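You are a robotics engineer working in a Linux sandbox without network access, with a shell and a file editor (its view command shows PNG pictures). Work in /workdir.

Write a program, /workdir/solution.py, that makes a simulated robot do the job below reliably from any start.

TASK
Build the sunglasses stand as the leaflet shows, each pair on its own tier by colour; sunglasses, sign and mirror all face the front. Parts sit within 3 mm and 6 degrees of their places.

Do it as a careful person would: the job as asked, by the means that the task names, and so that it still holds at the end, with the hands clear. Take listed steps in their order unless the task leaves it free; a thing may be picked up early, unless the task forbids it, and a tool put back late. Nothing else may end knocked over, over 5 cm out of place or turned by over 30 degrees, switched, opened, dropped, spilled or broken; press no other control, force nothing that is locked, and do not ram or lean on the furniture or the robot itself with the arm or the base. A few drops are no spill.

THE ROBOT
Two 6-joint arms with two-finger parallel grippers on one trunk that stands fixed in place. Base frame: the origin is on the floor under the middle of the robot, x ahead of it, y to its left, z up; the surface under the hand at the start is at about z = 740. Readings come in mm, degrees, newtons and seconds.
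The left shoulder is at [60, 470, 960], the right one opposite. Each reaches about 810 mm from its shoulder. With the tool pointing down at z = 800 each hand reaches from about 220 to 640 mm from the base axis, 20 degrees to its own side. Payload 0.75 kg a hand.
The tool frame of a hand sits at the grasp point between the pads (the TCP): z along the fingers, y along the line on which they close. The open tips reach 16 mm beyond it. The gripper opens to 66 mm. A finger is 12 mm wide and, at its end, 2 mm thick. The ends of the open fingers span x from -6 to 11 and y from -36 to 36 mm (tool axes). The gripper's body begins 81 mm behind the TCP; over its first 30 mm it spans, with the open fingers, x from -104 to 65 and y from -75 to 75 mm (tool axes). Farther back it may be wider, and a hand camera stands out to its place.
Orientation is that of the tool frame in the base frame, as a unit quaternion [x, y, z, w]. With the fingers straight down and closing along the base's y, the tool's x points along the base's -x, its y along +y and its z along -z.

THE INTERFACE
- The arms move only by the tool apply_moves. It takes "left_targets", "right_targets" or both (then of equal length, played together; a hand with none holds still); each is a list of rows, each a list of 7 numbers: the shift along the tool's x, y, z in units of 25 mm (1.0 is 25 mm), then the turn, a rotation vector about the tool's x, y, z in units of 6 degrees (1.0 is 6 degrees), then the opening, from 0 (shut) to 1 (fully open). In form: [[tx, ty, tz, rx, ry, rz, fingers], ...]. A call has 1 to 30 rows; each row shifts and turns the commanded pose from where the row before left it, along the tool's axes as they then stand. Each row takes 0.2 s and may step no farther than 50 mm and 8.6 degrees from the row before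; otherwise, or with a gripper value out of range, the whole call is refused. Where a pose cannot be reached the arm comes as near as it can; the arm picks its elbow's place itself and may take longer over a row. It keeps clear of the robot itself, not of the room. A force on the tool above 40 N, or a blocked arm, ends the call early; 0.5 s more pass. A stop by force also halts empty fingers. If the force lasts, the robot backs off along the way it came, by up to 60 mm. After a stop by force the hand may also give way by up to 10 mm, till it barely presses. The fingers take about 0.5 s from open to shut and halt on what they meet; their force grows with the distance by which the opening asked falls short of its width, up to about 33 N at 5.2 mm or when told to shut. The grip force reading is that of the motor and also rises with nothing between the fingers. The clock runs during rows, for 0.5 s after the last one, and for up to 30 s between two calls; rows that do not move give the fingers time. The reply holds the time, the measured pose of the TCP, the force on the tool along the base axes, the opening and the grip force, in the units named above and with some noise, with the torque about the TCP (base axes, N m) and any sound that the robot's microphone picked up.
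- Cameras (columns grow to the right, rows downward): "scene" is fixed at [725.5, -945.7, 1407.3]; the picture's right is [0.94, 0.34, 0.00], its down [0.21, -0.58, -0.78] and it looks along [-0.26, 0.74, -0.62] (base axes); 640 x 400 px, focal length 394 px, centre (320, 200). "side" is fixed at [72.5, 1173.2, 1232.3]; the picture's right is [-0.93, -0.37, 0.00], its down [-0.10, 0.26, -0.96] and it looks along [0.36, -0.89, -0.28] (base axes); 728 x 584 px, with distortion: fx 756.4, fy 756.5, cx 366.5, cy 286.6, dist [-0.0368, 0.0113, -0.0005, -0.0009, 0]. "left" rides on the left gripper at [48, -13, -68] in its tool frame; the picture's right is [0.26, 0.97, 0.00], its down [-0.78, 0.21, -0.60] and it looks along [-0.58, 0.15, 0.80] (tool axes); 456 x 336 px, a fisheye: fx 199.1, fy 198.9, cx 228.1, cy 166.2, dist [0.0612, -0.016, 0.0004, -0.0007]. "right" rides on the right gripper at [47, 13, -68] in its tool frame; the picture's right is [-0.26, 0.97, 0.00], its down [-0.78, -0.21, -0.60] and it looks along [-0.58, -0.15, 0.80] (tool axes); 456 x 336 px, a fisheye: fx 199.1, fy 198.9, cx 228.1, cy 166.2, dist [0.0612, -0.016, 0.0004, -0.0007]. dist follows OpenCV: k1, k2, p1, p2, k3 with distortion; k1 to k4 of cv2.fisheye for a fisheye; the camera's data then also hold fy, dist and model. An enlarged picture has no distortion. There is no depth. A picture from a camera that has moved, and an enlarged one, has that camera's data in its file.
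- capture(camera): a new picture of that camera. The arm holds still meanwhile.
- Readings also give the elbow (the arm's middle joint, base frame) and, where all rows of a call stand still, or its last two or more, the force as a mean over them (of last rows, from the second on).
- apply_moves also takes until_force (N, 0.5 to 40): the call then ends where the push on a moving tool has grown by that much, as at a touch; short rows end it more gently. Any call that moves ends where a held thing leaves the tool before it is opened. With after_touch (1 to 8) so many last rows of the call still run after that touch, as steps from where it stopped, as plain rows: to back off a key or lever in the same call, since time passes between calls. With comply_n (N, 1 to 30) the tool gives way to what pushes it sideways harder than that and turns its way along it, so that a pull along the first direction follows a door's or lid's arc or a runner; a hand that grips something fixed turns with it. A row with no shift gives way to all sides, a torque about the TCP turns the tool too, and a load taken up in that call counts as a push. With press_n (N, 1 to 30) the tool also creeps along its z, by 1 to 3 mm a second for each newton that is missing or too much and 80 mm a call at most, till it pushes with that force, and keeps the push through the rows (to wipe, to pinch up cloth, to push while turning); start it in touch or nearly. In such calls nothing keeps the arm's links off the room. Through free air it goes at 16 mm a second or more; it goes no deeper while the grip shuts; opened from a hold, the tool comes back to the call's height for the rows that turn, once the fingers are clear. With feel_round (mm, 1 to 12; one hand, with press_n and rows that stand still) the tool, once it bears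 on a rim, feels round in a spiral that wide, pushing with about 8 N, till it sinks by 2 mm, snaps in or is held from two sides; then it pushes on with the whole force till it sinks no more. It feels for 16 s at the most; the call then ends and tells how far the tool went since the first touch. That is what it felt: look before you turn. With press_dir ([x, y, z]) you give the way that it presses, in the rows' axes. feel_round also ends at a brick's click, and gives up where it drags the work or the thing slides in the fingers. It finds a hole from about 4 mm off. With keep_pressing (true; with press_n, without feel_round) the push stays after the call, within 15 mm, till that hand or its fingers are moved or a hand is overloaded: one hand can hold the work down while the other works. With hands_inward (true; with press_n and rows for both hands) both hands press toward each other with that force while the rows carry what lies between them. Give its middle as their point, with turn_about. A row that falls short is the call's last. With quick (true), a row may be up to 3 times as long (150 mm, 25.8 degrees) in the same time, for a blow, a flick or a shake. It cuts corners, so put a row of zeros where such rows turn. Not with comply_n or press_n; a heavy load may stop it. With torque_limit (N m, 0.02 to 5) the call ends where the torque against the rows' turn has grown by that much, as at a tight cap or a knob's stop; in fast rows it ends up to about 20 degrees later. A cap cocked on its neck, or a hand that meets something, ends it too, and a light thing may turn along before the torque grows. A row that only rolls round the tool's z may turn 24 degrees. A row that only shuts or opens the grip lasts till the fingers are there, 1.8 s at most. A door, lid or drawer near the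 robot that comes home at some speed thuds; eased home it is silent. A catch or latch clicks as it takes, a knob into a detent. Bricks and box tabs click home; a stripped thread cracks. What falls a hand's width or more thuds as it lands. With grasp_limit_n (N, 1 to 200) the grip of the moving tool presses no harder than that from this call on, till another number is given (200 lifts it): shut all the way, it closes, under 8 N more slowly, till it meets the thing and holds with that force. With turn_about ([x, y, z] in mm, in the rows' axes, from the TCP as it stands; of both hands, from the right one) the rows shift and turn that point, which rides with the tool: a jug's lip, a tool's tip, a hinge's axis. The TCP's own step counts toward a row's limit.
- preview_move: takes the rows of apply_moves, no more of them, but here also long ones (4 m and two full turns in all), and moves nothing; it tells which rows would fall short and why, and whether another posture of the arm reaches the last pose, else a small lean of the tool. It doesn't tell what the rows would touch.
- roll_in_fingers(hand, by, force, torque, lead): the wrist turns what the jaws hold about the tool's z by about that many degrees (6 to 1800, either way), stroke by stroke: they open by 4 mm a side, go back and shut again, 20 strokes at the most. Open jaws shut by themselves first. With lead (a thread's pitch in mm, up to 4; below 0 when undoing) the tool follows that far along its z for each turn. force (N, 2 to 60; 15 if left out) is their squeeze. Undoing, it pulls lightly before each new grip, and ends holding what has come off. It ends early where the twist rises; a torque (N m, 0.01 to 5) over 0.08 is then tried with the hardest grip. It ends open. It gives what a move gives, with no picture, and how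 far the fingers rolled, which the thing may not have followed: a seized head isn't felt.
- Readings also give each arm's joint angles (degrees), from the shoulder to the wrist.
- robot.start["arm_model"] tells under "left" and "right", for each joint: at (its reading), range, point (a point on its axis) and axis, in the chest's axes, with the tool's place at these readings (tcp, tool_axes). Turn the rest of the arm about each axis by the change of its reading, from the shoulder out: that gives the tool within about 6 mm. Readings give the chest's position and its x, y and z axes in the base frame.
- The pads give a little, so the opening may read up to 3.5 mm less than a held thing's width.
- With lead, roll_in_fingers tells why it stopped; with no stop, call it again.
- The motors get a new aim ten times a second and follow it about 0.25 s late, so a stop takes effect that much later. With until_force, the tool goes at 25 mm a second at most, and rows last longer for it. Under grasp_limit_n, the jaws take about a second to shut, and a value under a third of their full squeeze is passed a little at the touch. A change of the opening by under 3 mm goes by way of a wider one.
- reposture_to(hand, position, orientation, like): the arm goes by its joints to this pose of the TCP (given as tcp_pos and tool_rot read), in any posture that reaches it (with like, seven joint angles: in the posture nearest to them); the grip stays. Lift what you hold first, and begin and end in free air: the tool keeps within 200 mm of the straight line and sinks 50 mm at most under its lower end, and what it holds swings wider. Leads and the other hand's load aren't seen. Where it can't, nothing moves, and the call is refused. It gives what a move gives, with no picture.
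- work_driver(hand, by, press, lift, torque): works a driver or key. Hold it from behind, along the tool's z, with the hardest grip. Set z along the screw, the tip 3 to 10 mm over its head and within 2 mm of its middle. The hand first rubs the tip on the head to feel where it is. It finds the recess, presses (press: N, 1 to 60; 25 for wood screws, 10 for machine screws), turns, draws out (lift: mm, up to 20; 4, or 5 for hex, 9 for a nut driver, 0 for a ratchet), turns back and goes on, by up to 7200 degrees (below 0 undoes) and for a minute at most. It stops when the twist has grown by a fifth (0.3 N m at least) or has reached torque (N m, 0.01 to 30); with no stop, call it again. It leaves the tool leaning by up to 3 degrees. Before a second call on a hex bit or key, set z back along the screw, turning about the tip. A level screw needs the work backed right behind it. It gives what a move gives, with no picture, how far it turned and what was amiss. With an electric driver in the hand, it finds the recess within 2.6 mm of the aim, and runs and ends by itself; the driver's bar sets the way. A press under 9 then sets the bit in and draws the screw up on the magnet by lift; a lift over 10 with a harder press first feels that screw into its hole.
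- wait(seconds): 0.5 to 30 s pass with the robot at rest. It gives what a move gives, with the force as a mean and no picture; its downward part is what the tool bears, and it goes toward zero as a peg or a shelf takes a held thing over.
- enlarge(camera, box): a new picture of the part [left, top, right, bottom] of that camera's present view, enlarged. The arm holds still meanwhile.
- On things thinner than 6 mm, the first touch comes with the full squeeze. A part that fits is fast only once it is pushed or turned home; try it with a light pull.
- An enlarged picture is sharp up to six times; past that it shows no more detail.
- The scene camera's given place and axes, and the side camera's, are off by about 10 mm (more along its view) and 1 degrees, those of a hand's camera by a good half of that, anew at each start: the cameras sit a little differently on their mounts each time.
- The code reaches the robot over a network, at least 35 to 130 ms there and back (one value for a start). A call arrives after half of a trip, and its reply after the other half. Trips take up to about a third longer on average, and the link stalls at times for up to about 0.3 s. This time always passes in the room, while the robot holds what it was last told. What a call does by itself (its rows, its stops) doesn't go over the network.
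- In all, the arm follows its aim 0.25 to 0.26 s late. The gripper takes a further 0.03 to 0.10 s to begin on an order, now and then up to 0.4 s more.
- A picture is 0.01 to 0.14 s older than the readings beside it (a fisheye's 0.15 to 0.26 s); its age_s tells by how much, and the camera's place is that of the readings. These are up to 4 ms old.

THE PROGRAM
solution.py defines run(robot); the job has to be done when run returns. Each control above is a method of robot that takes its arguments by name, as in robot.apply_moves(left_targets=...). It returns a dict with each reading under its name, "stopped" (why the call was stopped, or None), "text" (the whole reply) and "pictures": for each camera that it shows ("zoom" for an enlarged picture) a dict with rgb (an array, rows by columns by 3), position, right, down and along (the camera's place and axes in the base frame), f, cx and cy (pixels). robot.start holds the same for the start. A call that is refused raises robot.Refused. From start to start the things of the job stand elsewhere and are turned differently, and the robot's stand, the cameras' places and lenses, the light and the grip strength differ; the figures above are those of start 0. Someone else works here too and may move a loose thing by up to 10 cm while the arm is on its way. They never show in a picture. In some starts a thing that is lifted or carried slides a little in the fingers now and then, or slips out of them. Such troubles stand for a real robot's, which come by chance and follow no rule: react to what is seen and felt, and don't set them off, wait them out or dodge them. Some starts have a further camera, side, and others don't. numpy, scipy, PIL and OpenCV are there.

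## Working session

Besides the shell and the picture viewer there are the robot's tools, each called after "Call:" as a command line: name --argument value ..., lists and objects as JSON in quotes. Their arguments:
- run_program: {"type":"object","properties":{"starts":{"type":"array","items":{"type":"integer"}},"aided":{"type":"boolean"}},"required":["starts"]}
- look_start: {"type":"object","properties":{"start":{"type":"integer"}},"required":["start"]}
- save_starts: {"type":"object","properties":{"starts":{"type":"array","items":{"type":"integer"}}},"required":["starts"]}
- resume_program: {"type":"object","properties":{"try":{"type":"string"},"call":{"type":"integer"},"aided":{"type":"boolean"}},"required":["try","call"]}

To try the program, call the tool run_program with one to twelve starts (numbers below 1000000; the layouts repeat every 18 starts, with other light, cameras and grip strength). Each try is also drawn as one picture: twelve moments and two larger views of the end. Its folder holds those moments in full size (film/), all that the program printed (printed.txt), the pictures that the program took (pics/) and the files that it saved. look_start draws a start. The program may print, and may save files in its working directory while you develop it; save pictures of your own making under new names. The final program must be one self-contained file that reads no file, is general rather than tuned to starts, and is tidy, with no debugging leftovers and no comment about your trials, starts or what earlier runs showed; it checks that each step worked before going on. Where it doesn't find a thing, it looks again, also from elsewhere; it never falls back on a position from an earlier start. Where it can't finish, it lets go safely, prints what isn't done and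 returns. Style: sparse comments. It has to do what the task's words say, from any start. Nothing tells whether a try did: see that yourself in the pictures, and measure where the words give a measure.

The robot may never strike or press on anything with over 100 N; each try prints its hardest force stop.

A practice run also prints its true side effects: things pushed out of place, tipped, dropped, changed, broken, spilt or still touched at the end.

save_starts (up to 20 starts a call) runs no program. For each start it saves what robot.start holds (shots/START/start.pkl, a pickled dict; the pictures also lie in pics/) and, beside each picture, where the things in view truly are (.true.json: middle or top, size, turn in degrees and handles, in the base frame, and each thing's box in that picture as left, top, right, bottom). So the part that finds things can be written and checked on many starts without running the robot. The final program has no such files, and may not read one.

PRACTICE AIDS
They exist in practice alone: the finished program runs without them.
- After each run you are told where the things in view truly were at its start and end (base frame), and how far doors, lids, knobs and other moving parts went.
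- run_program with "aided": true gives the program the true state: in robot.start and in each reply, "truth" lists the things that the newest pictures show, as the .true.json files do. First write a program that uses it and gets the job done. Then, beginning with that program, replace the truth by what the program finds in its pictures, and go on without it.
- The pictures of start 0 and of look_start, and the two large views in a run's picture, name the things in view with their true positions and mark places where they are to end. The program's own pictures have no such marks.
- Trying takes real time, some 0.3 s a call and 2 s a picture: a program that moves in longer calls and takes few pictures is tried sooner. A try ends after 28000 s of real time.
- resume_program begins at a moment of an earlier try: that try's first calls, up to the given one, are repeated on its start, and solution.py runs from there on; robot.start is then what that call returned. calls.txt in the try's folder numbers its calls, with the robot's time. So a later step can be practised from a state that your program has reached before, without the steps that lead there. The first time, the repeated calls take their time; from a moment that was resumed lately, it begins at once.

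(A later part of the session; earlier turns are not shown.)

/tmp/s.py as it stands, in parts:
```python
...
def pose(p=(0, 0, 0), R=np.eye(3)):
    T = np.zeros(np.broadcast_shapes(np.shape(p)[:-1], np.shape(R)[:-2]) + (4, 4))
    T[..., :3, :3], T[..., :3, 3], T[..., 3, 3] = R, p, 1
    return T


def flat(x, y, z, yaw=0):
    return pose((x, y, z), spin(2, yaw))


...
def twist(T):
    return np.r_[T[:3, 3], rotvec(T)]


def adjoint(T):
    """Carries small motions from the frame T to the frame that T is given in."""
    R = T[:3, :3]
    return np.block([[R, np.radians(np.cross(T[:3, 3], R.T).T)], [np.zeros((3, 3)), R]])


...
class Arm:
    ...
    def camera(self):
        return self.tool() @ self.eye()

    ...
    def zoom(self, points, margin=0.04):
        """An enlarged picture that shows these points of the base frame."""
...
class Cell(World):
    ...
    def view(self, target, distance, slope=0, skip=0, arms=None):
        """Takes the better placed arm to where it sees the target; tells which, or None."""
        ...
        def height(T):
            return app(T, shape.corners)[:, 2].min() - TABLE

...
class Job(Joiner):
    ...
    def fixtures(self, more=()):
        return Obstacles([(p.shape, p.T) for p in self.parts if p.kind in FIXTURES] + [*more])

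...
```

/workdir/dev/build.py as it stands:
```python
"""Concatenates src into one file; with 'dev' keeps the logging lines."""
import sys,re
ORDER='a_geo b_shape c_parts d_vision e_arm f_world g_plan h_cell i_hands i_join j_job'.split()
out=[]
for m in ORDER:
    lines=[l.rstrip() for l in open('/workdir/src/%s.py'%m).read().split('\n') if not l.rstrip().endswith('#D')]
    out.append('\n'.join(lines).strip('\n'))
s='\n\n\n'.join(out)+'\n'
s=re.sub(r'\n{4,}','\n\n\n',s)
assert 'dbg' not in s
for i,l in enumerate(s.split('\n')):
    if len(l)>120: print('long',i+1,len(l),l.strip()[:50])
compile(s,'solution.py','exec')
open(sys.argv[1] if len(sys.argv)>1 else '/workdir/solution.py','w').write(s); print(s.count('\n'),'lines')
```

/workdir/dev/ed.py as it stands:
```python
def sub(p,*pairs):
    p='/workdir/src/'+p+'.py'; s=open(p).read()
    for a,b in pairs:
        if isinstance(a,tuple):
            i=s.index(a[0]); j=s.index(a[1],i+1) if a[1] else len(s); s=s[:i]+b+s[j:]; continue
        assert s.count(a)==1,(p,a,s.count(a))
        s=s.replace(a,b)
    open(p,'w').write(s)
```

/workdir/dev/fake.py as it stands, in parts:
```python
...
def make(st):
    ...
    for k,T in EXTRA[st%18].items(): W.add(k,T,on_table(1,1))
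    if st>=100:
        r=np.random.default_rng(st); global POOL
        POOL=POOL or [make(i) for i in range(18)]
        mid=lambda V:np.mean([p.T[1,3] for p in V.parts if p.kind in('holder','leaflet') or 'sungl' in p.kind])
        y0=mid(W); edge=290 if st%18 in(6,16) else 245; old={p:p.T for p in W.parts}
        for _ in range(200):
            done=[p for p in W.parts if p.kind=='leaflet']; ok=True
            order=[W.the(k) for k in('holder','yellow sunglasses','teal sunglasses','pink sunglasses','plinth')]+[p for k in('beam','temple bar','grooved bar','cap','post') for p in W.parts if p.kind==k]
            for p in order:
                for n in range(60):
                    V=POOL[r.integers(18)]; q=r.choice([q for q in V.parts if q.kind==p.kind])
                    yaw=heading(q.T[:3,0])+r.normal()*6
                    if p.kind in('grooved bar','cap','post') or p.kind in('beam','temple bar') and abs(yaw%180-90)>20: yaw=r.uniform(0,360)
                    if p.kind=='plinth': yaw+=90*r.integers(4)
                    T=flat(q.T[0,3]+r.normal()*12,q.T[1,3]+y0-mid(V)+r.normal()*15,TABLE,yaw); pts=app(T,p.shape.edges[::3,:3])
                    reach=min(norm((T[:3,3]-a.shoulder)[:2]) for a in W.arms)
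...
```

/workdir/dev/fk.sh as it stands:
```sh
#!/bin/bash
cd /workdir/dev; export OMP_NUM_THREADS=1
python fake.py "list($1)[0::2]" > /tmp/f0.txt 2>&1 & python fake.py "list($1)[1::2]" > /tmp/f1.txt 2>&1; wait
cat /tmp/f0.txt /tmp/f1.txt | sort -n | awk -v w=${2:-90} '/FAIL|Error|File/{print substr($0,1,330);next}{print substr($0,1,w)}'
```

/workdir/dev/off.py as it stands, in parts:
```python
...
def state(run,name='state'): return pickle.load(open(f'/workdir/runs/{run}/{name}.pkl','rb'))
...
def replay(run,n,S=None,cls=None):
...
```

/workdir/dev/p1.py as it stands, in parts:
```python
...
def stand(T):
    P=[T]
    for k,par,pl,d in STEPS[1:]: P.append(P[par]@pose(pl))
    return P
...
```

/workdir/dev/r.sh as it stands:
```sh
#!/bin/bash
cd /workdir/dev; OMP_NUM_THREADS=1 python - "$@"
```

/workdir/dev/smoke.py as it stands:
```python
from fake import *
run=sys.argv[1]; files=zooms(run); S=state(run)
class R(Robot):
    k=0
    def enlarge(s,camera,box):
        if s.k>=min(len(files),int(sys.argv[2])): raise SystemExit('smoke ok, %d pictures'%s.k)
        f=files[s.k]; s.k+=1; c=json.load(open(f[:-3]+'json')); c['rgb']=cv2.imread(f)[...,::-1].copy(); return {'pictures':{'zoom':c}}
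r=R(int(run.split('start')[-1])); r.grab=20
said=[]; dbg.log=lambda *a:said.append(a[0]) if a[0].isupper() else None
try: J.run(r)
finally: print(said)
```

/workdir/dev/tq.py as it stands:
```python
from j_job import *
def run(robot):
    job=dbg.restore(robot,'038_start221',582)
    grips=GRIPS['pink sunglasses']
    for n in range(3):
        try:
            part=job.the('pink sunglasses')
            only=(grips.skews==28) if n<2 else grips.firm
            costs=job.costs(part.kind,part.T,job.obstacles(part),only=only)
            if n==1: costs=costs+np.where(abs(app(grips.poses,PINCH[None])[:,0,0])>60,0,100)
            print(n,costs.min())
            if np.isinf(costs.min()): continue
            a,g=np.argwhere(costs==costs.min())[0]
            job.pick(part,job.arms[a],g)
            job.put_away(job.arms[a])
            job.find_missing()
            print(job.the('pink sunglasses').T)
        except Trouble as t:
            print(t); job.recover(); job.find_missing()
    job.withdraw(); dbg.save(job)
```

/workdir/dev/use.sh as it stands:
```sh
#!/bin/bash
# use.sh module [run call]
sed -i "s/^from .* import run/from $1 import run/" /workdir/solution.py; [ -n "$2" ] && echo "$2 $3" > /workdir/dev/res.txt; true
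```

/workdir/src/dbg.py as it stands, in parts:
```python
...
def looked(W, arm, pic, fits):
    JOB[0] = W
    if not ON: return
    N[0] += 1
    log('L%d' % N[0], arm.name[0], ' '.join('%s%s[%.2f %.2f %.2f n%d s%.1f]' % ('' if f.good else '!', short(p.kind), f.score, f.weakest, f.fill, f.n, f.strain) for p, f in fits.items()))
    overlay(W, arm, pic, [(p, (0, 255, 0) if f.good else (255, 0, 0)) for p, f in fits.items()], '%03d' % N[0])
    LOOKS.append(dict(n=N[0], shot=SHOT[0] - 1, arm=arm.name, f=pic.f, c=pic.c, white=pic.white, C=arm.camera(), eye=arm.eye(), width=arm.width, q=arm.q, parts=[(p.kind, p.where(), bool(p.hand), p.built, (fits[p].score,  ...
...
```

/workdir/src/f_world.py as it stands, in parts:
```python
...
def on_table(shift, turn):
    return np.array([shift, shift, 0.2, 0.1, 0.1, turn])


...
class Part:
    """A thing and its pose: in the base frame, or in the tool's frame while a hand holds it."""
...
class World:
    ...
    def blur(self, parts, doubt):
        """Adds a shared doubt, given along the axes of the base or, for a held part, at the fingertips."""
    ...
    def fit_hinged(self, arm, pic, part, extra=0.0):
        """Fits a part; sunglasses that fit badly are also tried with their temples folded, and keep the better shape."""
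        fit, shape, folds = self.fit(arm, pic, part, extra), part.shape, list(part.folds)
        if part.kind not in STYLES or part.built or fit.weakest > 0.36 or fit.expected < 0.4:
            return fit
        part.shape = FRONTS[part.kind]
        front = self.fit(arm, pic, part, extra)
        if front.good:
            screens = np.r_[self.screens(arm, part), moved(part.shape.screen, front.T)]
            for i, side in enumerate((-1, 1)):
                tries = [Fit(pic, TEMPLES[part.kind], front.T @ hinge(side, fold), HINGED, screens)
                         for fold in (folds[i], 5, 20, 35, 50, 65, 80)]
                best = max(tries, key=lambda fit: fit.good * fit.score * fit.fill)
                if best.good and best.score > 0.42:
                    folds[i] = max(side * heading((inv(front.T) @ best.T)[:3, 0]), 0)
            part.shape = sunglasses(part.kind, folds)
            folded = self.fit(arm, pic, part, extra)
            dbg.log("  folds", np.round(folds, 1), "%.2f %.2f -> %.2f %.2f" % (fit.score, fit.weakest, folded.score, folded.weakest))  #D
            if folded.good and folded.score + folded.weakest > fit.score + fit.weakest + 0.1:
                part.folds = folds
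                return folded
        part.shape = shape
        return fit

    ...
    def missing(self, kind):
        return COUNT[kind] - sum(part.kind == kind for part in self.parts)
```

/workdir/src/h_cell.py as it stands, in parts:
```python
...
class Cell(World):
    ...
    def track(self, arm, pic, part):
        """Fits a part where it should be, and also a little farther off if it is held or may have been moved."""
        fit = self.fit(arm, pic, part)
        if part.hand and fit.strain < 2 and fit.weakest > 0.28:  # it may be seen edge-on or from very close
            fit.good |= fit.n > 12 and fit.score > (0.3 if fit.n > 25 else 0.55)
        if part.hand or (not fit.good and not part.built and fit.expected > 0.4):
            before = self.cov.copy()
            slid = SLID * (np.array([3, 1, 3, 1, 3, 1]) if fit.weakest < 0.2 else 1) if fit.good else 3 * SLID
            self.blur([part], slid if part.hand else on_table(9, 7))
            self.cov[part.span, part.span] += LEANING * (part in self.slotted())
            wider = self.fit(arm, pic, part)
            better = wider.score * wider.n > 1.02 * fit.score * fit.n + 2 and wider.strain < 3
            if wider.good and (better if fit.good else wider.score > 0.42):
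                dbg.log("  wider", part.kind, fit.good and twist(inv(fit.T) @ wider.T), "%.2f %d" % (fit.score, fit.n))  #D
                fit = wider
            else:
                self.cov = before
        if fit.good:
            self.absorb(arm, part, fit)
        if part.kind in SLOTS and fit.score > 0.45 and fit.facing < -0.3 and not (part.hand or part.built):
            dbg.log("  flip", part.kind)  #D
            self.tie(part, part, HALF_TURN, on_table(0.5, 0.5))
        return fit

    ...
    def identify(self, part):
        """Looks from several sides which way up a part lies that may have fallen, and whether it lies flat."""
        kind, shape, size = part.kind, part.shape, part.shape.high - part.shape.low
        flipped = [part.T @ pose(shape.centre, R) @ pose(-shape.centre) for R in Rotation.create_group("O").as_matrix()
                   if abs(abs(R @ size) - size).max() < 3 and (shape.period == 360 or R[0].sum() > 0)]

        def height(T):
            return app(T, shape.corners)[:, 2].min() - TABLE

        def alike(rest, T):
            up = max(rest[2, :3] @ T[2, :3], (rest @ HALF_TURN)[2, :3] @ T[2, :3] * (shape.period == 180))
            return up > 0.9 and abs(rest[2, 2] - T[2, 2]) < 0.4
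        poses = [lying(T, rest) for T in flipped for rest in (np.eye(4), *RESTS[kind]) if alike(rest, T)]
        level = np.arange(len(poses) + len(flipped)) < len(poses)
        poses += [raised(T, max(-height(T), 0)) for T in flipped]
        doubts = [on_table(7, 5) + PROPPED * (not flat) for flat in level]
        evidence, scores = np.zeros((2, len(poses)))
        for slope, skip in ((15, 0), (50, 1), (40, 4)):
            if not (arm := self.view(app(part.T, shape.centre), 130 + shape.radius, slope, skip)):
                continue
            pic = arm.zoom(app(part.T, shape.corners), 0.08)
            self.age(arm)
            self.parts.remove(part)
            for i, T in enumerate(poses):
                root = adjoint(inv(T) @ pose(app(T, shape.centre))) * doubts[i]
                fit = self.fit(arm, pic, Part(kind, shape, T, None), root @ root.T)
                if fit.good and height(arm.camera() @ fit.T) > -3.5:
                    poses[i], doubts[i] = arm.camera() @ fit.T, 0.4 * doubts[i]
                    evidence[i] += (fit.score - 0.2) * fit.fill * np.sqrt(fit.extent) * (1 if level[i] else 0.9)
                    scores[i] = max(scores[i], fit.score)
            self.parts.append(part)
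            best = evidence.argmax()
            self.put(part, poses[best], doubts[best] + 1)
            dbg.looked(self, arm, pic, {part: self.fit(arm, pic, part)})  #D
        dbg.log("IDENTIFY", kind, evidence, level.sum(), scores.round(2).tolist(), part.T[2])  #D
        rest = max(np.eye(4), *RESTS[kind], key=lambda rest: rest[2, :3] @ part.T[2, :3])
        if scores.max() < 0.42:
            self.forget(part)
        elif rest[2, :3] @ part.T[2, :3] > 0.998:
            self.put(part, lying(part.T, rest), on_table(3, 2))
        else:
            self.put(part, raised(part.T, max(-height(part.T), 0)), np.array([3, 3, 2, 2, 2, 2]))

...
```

```bash
cd /workdir/dev; python - <<'EOF'
from ed import sub
sub('h_cell',('''        fit = self.fit(arm, pic, part)
        if part.hand and fit.strain < 2''','''        fit = self.fit_hinged(arm, pic, part)
        if part.hand and fit.strain < 2'''),
('''        kind, shape, size = part.kind, part.shape, part.shape.high - part.shape.low
''','''        kind, shape = part.kind, SHAPES[part.kind]
        size = shape.high - shape.low
'''),
(('''        doubts = [on_table(7, 5) + PROPPED''','''            dbg.looked(self, arm, pic, {part: self.fit(arm, pic, part)})'''),'''        doubts = [on_table(7, 5) + PROPPED * (not flat) for flat in level]
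        guesses, (evidence, scores) = [Part(kind, shape, T, None) for T in poses], np.zeros((2, len(poses)))
        for slope, skip in ((15, 0), (50, 1), (40, 4)):
            if not (arm := self.view(app(part.T, shape.centre), 130 + shape.radius, slope, skip)):
                continue
            pic = arm.zoom(app(part.T, shape.corners), 0.08)
            self.age(arm)
            self.parts.remove(part)
            for i, guess in enumerate(guesses):
                root = adjoint(inv(guess.T) @ pose(app(guess.T, shape.centre))) * doubts[i]
                fit = self.fit_hinged(arm, pic, guess, root @ root.T)
                if fit.good and height(arm.camera() @ fit.T) > -3.5:
                    guess.T, doubts[i] = arm.camera() @ fit.T, 0.4 * doubts[i]
                    evidence[i] += (fit.score - 0.2) * fit.fill * np.sqrt(fit.extent) * (1 if level[i] else 0.9)
                    scores[i] = max(scores[i], fit.score)
            self.parts.append(part)
            if evidence.any():
                best = guesses[evidence.argmax()]
                part.shape, part.folds = best.shape, best.folds
                self.put(part, best.T, doubts[evidence.argmax()] + 1)
'''))
EOF
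cd ..; dev/r.sh <<'EOF'
from fake import *
run='040_start221'; S=state(run)
for n in (10,12,13,14,15,16,17):
    W,arm,pic=replay(run,n,S); p=W.the('pink sunglasses'); 
    if p.T[2,2]<0 : continue
    W.blur([p],on_table(2,2)); t=time.time(); f=W.fit_hinged(arm,pic,p); print(n,'%.2f %.2f'%(f.score,f.weakest),p.folds,'%.1fs'%(time.time()-t))
T0=flat(359,262,740,-18)
for n in (18,19,20,21,22,23,24,25,26,27,28,29,30,32,33,34,38,39,40,41):
    W,arm,pic=replay(run,n,S); p=W.the('pink sunglasses')
    if p: W.parts.remove(p)
    g=Part('pink sunglasses',SHAPES['pink sunglasses'],T0@flat(3,-4,0,4),None)
    root=adjoint(inv(g.T)@pose(app(g.T,g.shape.centre)))*on_table(7,5); t=time.time()
    f=W.fit_hinged(arm,pic,g,root@root.T); print(n,f.good,'%.2f %.2f %.2f'%(f.score,f.weakest,f.fill),g.folds,f.n and twist(inv(T0)@arm.camera()@f.T),'%.1fs'%(time.time()-t))
EOF
```

```text
  folds [2.4 2.3] 0.51 0.35 -> 0.58 0.48
13 0.58 0.48 [np.float64(2.3766473899392286), np.float64(2.3001973768667625)] 0.4s
  folds [ 2.5 92. ] 0.49 0.22 -> 0.50 0.41
14 0.50 0.41 [np.float64(2.494674397931653), np.float64(92.02535685557459)] 0.4s
  folds [90.7 90.8] 0.42 0.25 -> 0.46 0.39
15 0.46 0.39 [np.float64(90.74356631622034), np.float64(90.77332783802295)] 0.4s
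16 0.57 0.45 (0, 0) 0.0s
  folds [90.8 90.9] 0.46 0.32 -> 0.54 0.50
18 True 0.54 0.50 0.75 [np.float64(90.82091970751263), np.float64(90.90673754011945)] [ 1.63  0.44  0.32 -0.17 -0.12  0.46] 0.5s
  folds [2.8 2.7] 0.42 0.28 -> 0.58 0.57
19 True 0.58 0.57 0.68 [np.float64(2.7882112403641415), np.float64(2.66402879896148)] [ 1.22  1.54  1.27 -0.1  -0.    0.53] 0.4s
  folds [3.1 2. ] 0.43 0.26 -> 0.65 0.60
20 True 0.65 0.60 0.71 [np.float64(3.065913146567399), np.float64(1.9623187658564718)] [ 0.99  0.03  0.75 -0.78  0.04  0.57] 0.5s
  folds [2.8 2.8] 0.41 0.25 -> 0.58 0.54
21 True 0.58 0.54 0.75 [np.float64(2.819532695291266), np.float64(2.7786803448697266)] [ 1.36  0.6   0.19 -0.02 -0.    0.51] 0.5s
  folds [3.  1.8] 0.44 0.25 -> 0.56 0.49
22 True 0.56 0.49 0.87 [np.float64(2.9809639394522196), np.float64(1.7961504564769604)] [ 1.51 -0.21 -0.22 -0.92 -0.01  0.3 ] 0.5s
23 True 0.48 0.46 0.60 (0, 0) [ 3.98 -0.2  -4.32 -0.48  1.21 -1.06] 0.0s
  folds [3.1 1.9] 0.43 0.28 -> 0.66 0.61
24 True 0.66 0.61 0.70 [np.float64(3.0561434850797413), np.float64(1.9032377700631642)] [ 1.72 -0.29  0.13 -0.76 -0.05  0.47] 0.5s
  folds [2.8 2.8] 0.39 0.34 -> 0.58 0.52
25 True 0.58 0.52 0.76 [np.float64(2.7876659232021694), np.float64(2.773476727033473)] [ 1.53  0.54  0.42 -0.05 -0.06  0.5 ] 0.5s
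  folds [3.1 1.6] 0.42 0.22 -> 0.55 0.49
26 True 0.55 0.49 0.87 [np.float64(3.102157354146563), np.float64(1.6272985690403656)] [ 1.79 -0.32 -0.67 -0.83 -0.13  0.51] 0.5s
  folds [ 3.2 89.9] 0.45 0.25 -> 0.58 0.50
27 True 0.58 0.50 0.79 [np.float64(3.24965963897617), np.float64(89.85672090284413)] [ 1.42  0.81 -0.34  1.43  0.21  0.51] 0.4s
28 True 0.57 0.44 0.80 (0, 0) [ 0.27 -1.23 -1.62  0.12  0.78  2.34] 0.0s
29 True 0.67 0.63 0.89 (0, 0) [ 1.47  2.24 -1.56  0.51  0.18  0.55] 0.0s
30 True 0.61 0.46 0.73 (0, 0) [ 3.69 -1.03  3.52  0.13 -1.03 -1.97] 0.0s
  folds [3.  1.8] 0.43 0.27 -> 0.65 0.60
32 True 0.65 0.60 0.70 [np.float64(3.01341803005182), np.float64(1.8185757565940757)] [ 0.53 -1.    0.63 -0.98 -0.09  0.74] 0.5s
33 True 0.39 0.37 0.77 (0, 0) [ 1.92 -3.36 -1.87 -1.34  1.02 -1.96] 0.1s
  folds [2.9 2.1] 0.44 0.26 -> 0.56 0.48
34 True 0.56 0.48 0.84 [np.float64(2.939081019951255), np.float64(2.0902029919733893)] [ 1.7  -0.38  0.49 -0.85 -0.03  0.49] 0.5s
38 True 0.50 0.38 0.69 (0, 0) [ 5.06 -6.92 -2.84 -0.9   0.81 -1.95] 0.0s
  folds [3.1 2.6] 0.42 0.26 -> 0.64 0.56
39 True 0.64 0.56 0.75 [np.float64(3.0742533089940554), np.float64(2.630895114181894)] [ 1.15 -0.16  1.87 -0.5  -0.1   0.51] 0.5s
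  folds [90.4 92. ] 0.54 0.28 -> 0.64 0.56
40 True 0.64 0.56 0.87 [np.float64(90.43669279787011), np.float64(92.02241425687006)] [ 3.8   0.71 -0.67 -0.14  0.08  0.71] 0.4s
  folds [90.5 90.9] 0.53 0.28 -> 0.64 0.51
41 True 0.64 0.51 0.91 [np.float64(90.51701863289375), np.float64(90.94554308966649)] [ 3.69  1.02 -0.52  0.27  0.    0.67] 0.4s
```

```bash
cd /workdir/dev; python - <<'EOF'
from ed import sub
sub('f_world',('(folds[i], 5, 20, 35, 50, 65, 80)]','(folds[i], 4, 17, 30, 43)]'),('fit.weakest > 0.36 or fit.expected','fit.weakest > 0.4 or fit.expected'),
('''            if fit.score < 0.44 or fit.weakest < 0.3 or fit.fill < 0.5 or fit.n < 40 or not self.missing(kind):
                continue
''','''            score, weakest = (0.34, 0) if kind in STYLES and np.any(slack) else (0.44, 0.3)  # temples may have folded
            if fit.score < score or fit.weakest < weakest or fit.fill < 0.5 or fit.n < 40 or not self.missing(kind):
                continue
'''))
EOF
cd ..; cat > /tmp/fp.py <<'EOF'
from fake import *
for run in sys.argv[1:]:
    S=state(run); tot=0
    for L in S['looks']:
        if not any('sungl' in k and not b and s[1]>30 for k,T,h,b,s in L['parts']): continue
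        W,arm,pic=replay(run,L['n'],S)
        for p,(k,T,h,b,s) in zip(W.parts,L['parts']):
            if 'sungl' in k and not b and s[1]>30:
                said=[]; dbg.log=lambda *a:said.append(a); tot+=1
                f=W.fit_hinged(arm,pic,p)
                if said and tuple(p.folds)!=(0,0): print(run,L['n'],k,h,said[0][1:])
    print(run,tot,flush=True)
EOF
cd dev; export OMP_NUM_THREADS=1; (PYTHONPATH=/workdir/dev:$PYTHONPATH python /tmp/fp.py 038_start226 038_start227 038_start228 038_start229 038_start230 038_start214 > /tmp/a.txt 2>&1 &  PYTHONPATH=/workdir/dev:$PYTHONPATH python /tmp/fp.py 038_start231 038_start232 038_start233 038_start234 038_start235 035_start213 > /tmp/b.txt 2>&1; wait); cat /tmp/a.txt /tmp/b.txt
```

```text
038_start226 38
038_start227 39
038_start228 42
038_start229 63
038_start230 25
038_start214 52
038_start231 51
038_start232 53
038_start233 31
038_start234 59
038_start235 36
035_start213 137 pink sunglasses False (array([0. , 1.8]), '0.42 0.21 -> 0.53 0.46')
035_start213 64
```

```bash
cd /workdir; dev/fk.sh "range(18)" 110; cd dev; OMP_NUM_THREADS=1 python smoke.py 037_start220 25 2>&1 | tail -2; cd ..; python dev/build.py /tmp/s.py; dev/use.sh j_job
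```

```text
0 cpu 34 robot 1030 picks 24 [348.  22.]   (teL0) (poR0) plR0 siL9 beR9 tbR0 gbR0 yeL0 poR0 beR18 tbR0 (gbR-45
1 cpu 33 robot 997 picks 23 [378. -68.]   (poR0) (beR0) plR9 siL-18 beR0 tbR9 gbR36 yeL-18 poR0 beR0 tbR18 (gb
2 cpu 31 robot 982 picks 22 [348. -20.]   (gbR0) (poR0) plL-45 siL0 beR0 tbR9 gbR0 yeL0 poR0 beR0 tbR18 (gbR45
3 cpu 35 robot 1040 picks 24 [330.  28.]   (poR0) (poR0) (poR0) plR9 siL0 beR0 tbR0 gbR18 yeL0 poR0 beR0 tbR0 
4 cpu 27 robot 937 picks 20 [348.  -2.]   plR0 siL27 beR0 tbR18 gbR18 yeL9 poR0 beR18 tbR36 gbR18 teL36 poR54 
5 cpu 37 robot 1060 picks 24 [360. -80.]   (poR0) plR0 (gbR-45s) siL9 beR0 tbR0 gbR0 yeL9 poR0 beR0 (tbR-45s) 
6 cpu 34 robot 1022 picks 22 [336. -20.]   (teL0) (poR0) plR0 plR0 siL-27 beR0 tbR18 gbR0 yeL18 poR0 beR0 tbR3
7 cpu 38 robot 1143 picks 28 [ 450. -170.]  {'no free way for the right arm'} siL9 (beR0) (gbR0) (poR-9) plR-4
8 cpu 35 robot 1021 picks 24 [ 330. -110.]   (gbR0) plR0 (gbR45s) siL0 beR0 tbR0 gbR0 yeL18 poR0 beR0 tbR0 gbR
9 cpu 34 robot 1164 picks 25 [577. 121.]   (gbL0) (piL0) siL36 beL18 (tbR0) tbL0 gbL18 yeL27 poL27 beL-36 (tbR
10 cpu 39 robot 1074 picks 26 [348.  88.]   (teL0) (piL0) plR27 plL0 siL18 beR18 tbR9 gbR27 yeL0 poL9 beR18 tb
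11 cpu 38 robot 1087 picks 25 [348.  -8.]   (poL0) (teL0) (poL0) (poR0) plL36 siL18 beR0 tbR36 gbR0 yeL9 poL0 
12 cpu 30 robot 979 picks 22 [348.  58.]   (teL0) (piL0) plL0 siL0 beR9 tbR0 gbR18 yeL0 poL0 beR27 tbR9 gbR27 
13 cpu 35 robot 956 picks 21 [348. -32.]   (poR0) plR27 siL45 PASS siR36 beR0 tbR18 gbR0 yeL27 poL0 beR0 tbR27
14 cpu 28 robot 962 picks 21 [432. -35.]   (poR45) (gbR-36) siL0 beR9 tbR18 gbR0 yeL9 poR9 beR18 tbR27 gbR27 t
15 cpu 38 robot 1007 picks 23 [348. -20.]   (poL0) (teL0) (piL9) (poR18) plR-45 siL0 beR0 tbR9 gbR0 yeL0 poR0 
16 cpu 37 robot 1106 picks 25 [360. -20.]   (teL0) (poR0) plR27 siL36 PASS siR-27 beR0 tbR18 gbR36 yeL27 poL0 
17 cpu 33 robot 993 picks 23 [348. -92.]   siL45 (poR0) plR0 siL27 beR0 tbR0 gbR0 yeL18 poR0 beR0 tbR0 gbR0 te
['MOUNT', 'MOUNT', 'IDENTIFY']
smoke ok, 25 pictures
long 1001 121 """Fits a part; sunglasses that fit badly are also
2555 lines
```

```bash
cd /workdir/dev; python - <<'EOF'
from ed import sub
sub('f_world',('are also tried with their temples folded, and keep the better shape','are also tried with folded temples, and keep the better shape'))
EOF
OMP_NUM_THREADS=1 python fake.py "[7]" v | grep -v "carry\|at grip\|width\|held\|RESULT\|try\|home" | cut -c1-200 | head -40; grep -n -B6 -A6 "no free way" ../runs/038_start233/log.txt | cut -c1-180 | head -70
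```

```text
HOLDER inf 15.422238871420332 -20.0 [-6.15 -6.17]
GRASP sign left 21 [612.26 267.81 757.99] tilt 9.0 skew 0 at [ 0.  0. 19.]
SITE [ 450. -170.] 0.0 705.5061692232141
GRASP beam right 31 [ 372. -220.  740.] tilt 0.0 skew 0 at [0.  0.  7.5]
PARK beam [ 346.17 -591.46] 11 -7.0 -543.0
GRASP grooved bar right 42 [ 505. -247.  740.] tilt 0.0 skew 0 at [0. 0. 9.]
PARK grooved bar [ 592.75 -314.49] 9 171.0 -299.0
GRASP post right 83 [ 518. -110.  740.] tilt -9.0 skew 0 at [ 0.  0. 40.]
PARK post [ 298.67 -225.61] 12 1.0 -199.0
GRASP plinth right 68 [631. -99. 740.] tilt -45.0 skew 0 at [ 0. 26. 62.]
SITE [ 450. -170.] 2.654667305121143e-14 567.0846849586627
GRASP sign left 104 [612.26 267.81 758.  ] tilt 36.0 skew 0 at [31.  0. 17.]
PASS sign left 27 gap 20.0 [321.78  97.9  996.73] at [ 0.  0. 19.]
GRASP beam right 31 [ 346.17 -591.46  740.  ] tilt 0.0 skew 0 at [0.  0.  7.5]
GRASP temple bar right 40 [ 474. -511.  740.] tilt 0.0 skew 0 at [0.  0.  7.5]
GRASP grooved bar right 42 [ 592.75 -314.49  740.  ] tilt 0.0 skew 0 at [0. 0. 9.]
GRASP yellow sunglasses left 255 [316. 268. 740.] tilt 36.0 skew 0 at [36.5  0.  39. ]
PASS yellow sunglasses left 12 gap 29.0 [347.98 160.77 949.43] at [-3.5  0.  29.5]
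  lay [ 0.   0.   1.4  0.  -0.   0. ] [0. 0.]
GRASP post right 28 [ 315. -115.  740.] tilt 0.0 skew 0 at [ 0.  0. 40.]
GRASP beam right 31 [ 373. -322.  740.] tilt 0.0 skew 0 at [0.  0.  7.5]
GRASP temple bar right 117 [ 593. -470.  740.] tilt 0.0 skew 0 at [0.  0.  7.5]
GRASP grooved bar right 106 [ 680. -246.  740.] tilt -36.0 skew 0 at [0. 0. 9.]
GRASP teal sunglasses right 27 [290.  37. 740.] tilt 0.0 skew 0 at [ 3.5  0.  29. ]
  lay [-0.   0.   1.4  0.  -0.  -0. ] [0. 0.]
GRASP post right 29 [ 298.67 -225.61  740.  ] tilt 9.0 skew 0 at [ 0.  0. 40.]
GRASP beam right 31 [ 371. -382.  740.] tilt 0.0 skew 0 at [0.  0.  7.5]
GRASP temple bar right 41 [ 545. -482.  740.] tilt 9.0 skew 0 at [0.  0.  7.5]
GRASP grooved bar right 60 [ 732. -401.  740.] tilt 45.0 skew 20 at [ 0. -0.  9.]
PARK grooved bar [ 621.25 -391.19] 32 149.0 -344.0
GRASP grooved bar right 42 [ 621.25 -391.19  740.  ] tilt 0.0 skew 0 at [0. 0. 9.]
GRASP pink sunglasses right 188 [441.  94. 740.] tilt -16.0 skew 28 at [-3.5  0.  31. ]
PARK pink sunglasses [ 592.51 -254.52] 18 79.0 -188.0
GRASP pink sunglasses right 30 [ 592.51 -254.52  740.  ] tilt 9.0 skew 0 at [ 3.5  0.  31. ]
  lay [-0.   0.   1.4 -0.   0.   0. ] [0. 0.]
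GRASP post right 31 [386. -18. 740.] tilt 27.0 skew 0 at [ 0.  0. 40.]
TROUBLE no free way for the right arm 
GRASP cap right 86 [ 353.96 -479.57  740.02] tilt 18.0 skew 0 at [ 0.  0. 40.]
GRASP mirror left 95 [640.53 226.57 758.  ] tilt 27.0 skew 0 at [36.  0. 46.]
PASS mirror left 14 gap 24.0 [378.59  45.42 972.89] at [ 0.  0. 50.]
447- 807   lay [-0.  -0.1  1.6  0.2  0.1 -0.2] [0. 0.]
448- 807   try 0 True [0. 0.] [0. 0.]
449- 811 L130 l pink[0.54 0.49 0.85 n500 s0.6] gbar[0.71 0.53 0.73 n199 s0.5] beam[0.47 0.27 0.98 n135 s0.5] post[0.62 0.51 0.88 n86 s0.1] teal[0.66 0.58 0.90 n205 s0.5] !gbar[0.00
450- 812   RESULT pink sunglasses True 0.54 0.49 [ 0.1 -0.   0.  -0.3 -0.3 -0.5]
451- 813 CHECKPOINT 507 post
452- 814 GRASP post right 87 [382.4  60.6 739.9] tilt 27.0 skew 0 at [ 0.  0. 40.]
453: 818 TROUBLE no free way for the right arm 
454- 818 CHECKPOINT 508 post
455- 819 GRASP post right 87 [382.4  60.6 739.9] tilt 27.0 skew 0 at [ 0.  0. 40.]
456: 819 TROUBLE no free way for the right arm 
457- 820 CHECKPOINT 508 post
458- 821 GRASP post right 87 [382.4  60.6 739.9] tilt 27.0 skew 0 at [ 0.  0. 40.]
459: 821 TROUBLE no free way for the right arm 
460- 821 CHECKPOINT 508 post
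461- 822 GRASP post right 93 [382.4  60.6 739.9] tilt 45.0 skew 0 at [ 0.  0. 40.]
462- 831 L131 r post[0.56 0.51 0.97 n158 s0.6]
463- 835 L132 r post[0.58 0.50 0.96 n261 s1.1]
464- 836   at grip [-1.7  0.4 -0. ]
465- 837   width 22.7 24
```

```bash
cd /workdir/dev; python - <<'EOF'
from ed import sub
sub('j_job',('''            return self.costs(part.kind, part.T, self.fixtures(stand[:steps]), only=GRIPS[part.kind].upright).min()
''','''            grips = GRIPS[part.kind]
            costs = self.costs(part.kind, part.T, self.fixtures(stand[:steps]), only=grips.upright)
            return (costs + RESTAGE * ~grips.firm).min()
'''))
EOF
./fk.sh "[7,5,9,14]" 330; OMP_NUM_THREADS=1 python smoke.py 037_start220 25 2>&1 | tail -1; cat ../solution.py
```

```text
5 cpu 34 robot 1045 picks 24 [360. -80.]   (poR0) plR0 (gbR-45s) siL9 beR0 tbR0 gbR0 yeL9 poR0 beR0 (tbR-45s) tbR0 gbR0 teL18 poR18 beR0 (tbR36) tbR9 gbR9 (piL9s) piL27 poL45 caR18 miL54
7 cpu 38 robot 1130 picks 28 [ 450. -170.]  {'no free way for the right arm'} siL9 (beR0) (gbR0) (poR-9) plR-45 siL36 PASS siR-27 beR0 tbR0 gbR0 yeL36 PASS yeR36 poR0 beR0 tbR0 gbR-36 teR0 poR9 beR0 tbR9 (gbR45s) gbR0 (piR-18s) piR9 poR27 ! caR18 miL27 PASS miR-27
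9 cpu 34 robot 1151 picks 25 [577. 121.]   (gbL0) (piL0) siL36 beL18 (tbR0) tbL18 gbL45 yeL27 poL27 beL-36 (tbR0) tbL18 gbL-27 teL27 poL18 beL-54 (tbR45) tbL18 (gbR45s) gbL36 piL36 poL36 (caR0) caL45 miL54
14 cpu 28 robot 950 picks 21 [432. -35.]   (poR45) (gbR-36) siL0 beR9 tbR18 gbR0 yeL9 poR9 beR18 tbR27 gbR27 teL18 poR27 beR27 tbR36 (gbR45s) gbR9 piL27 poL45 caR36 miL-81
smoke ok, 25 pictures
import os, sys
os.environ['OMP_NUM_THREADS']=os.environ['OPENBLAS_NUM_THREADS']='1'
sys.path[:0]=['/workdir/src','/workdir/dev']
from j_job import run
```

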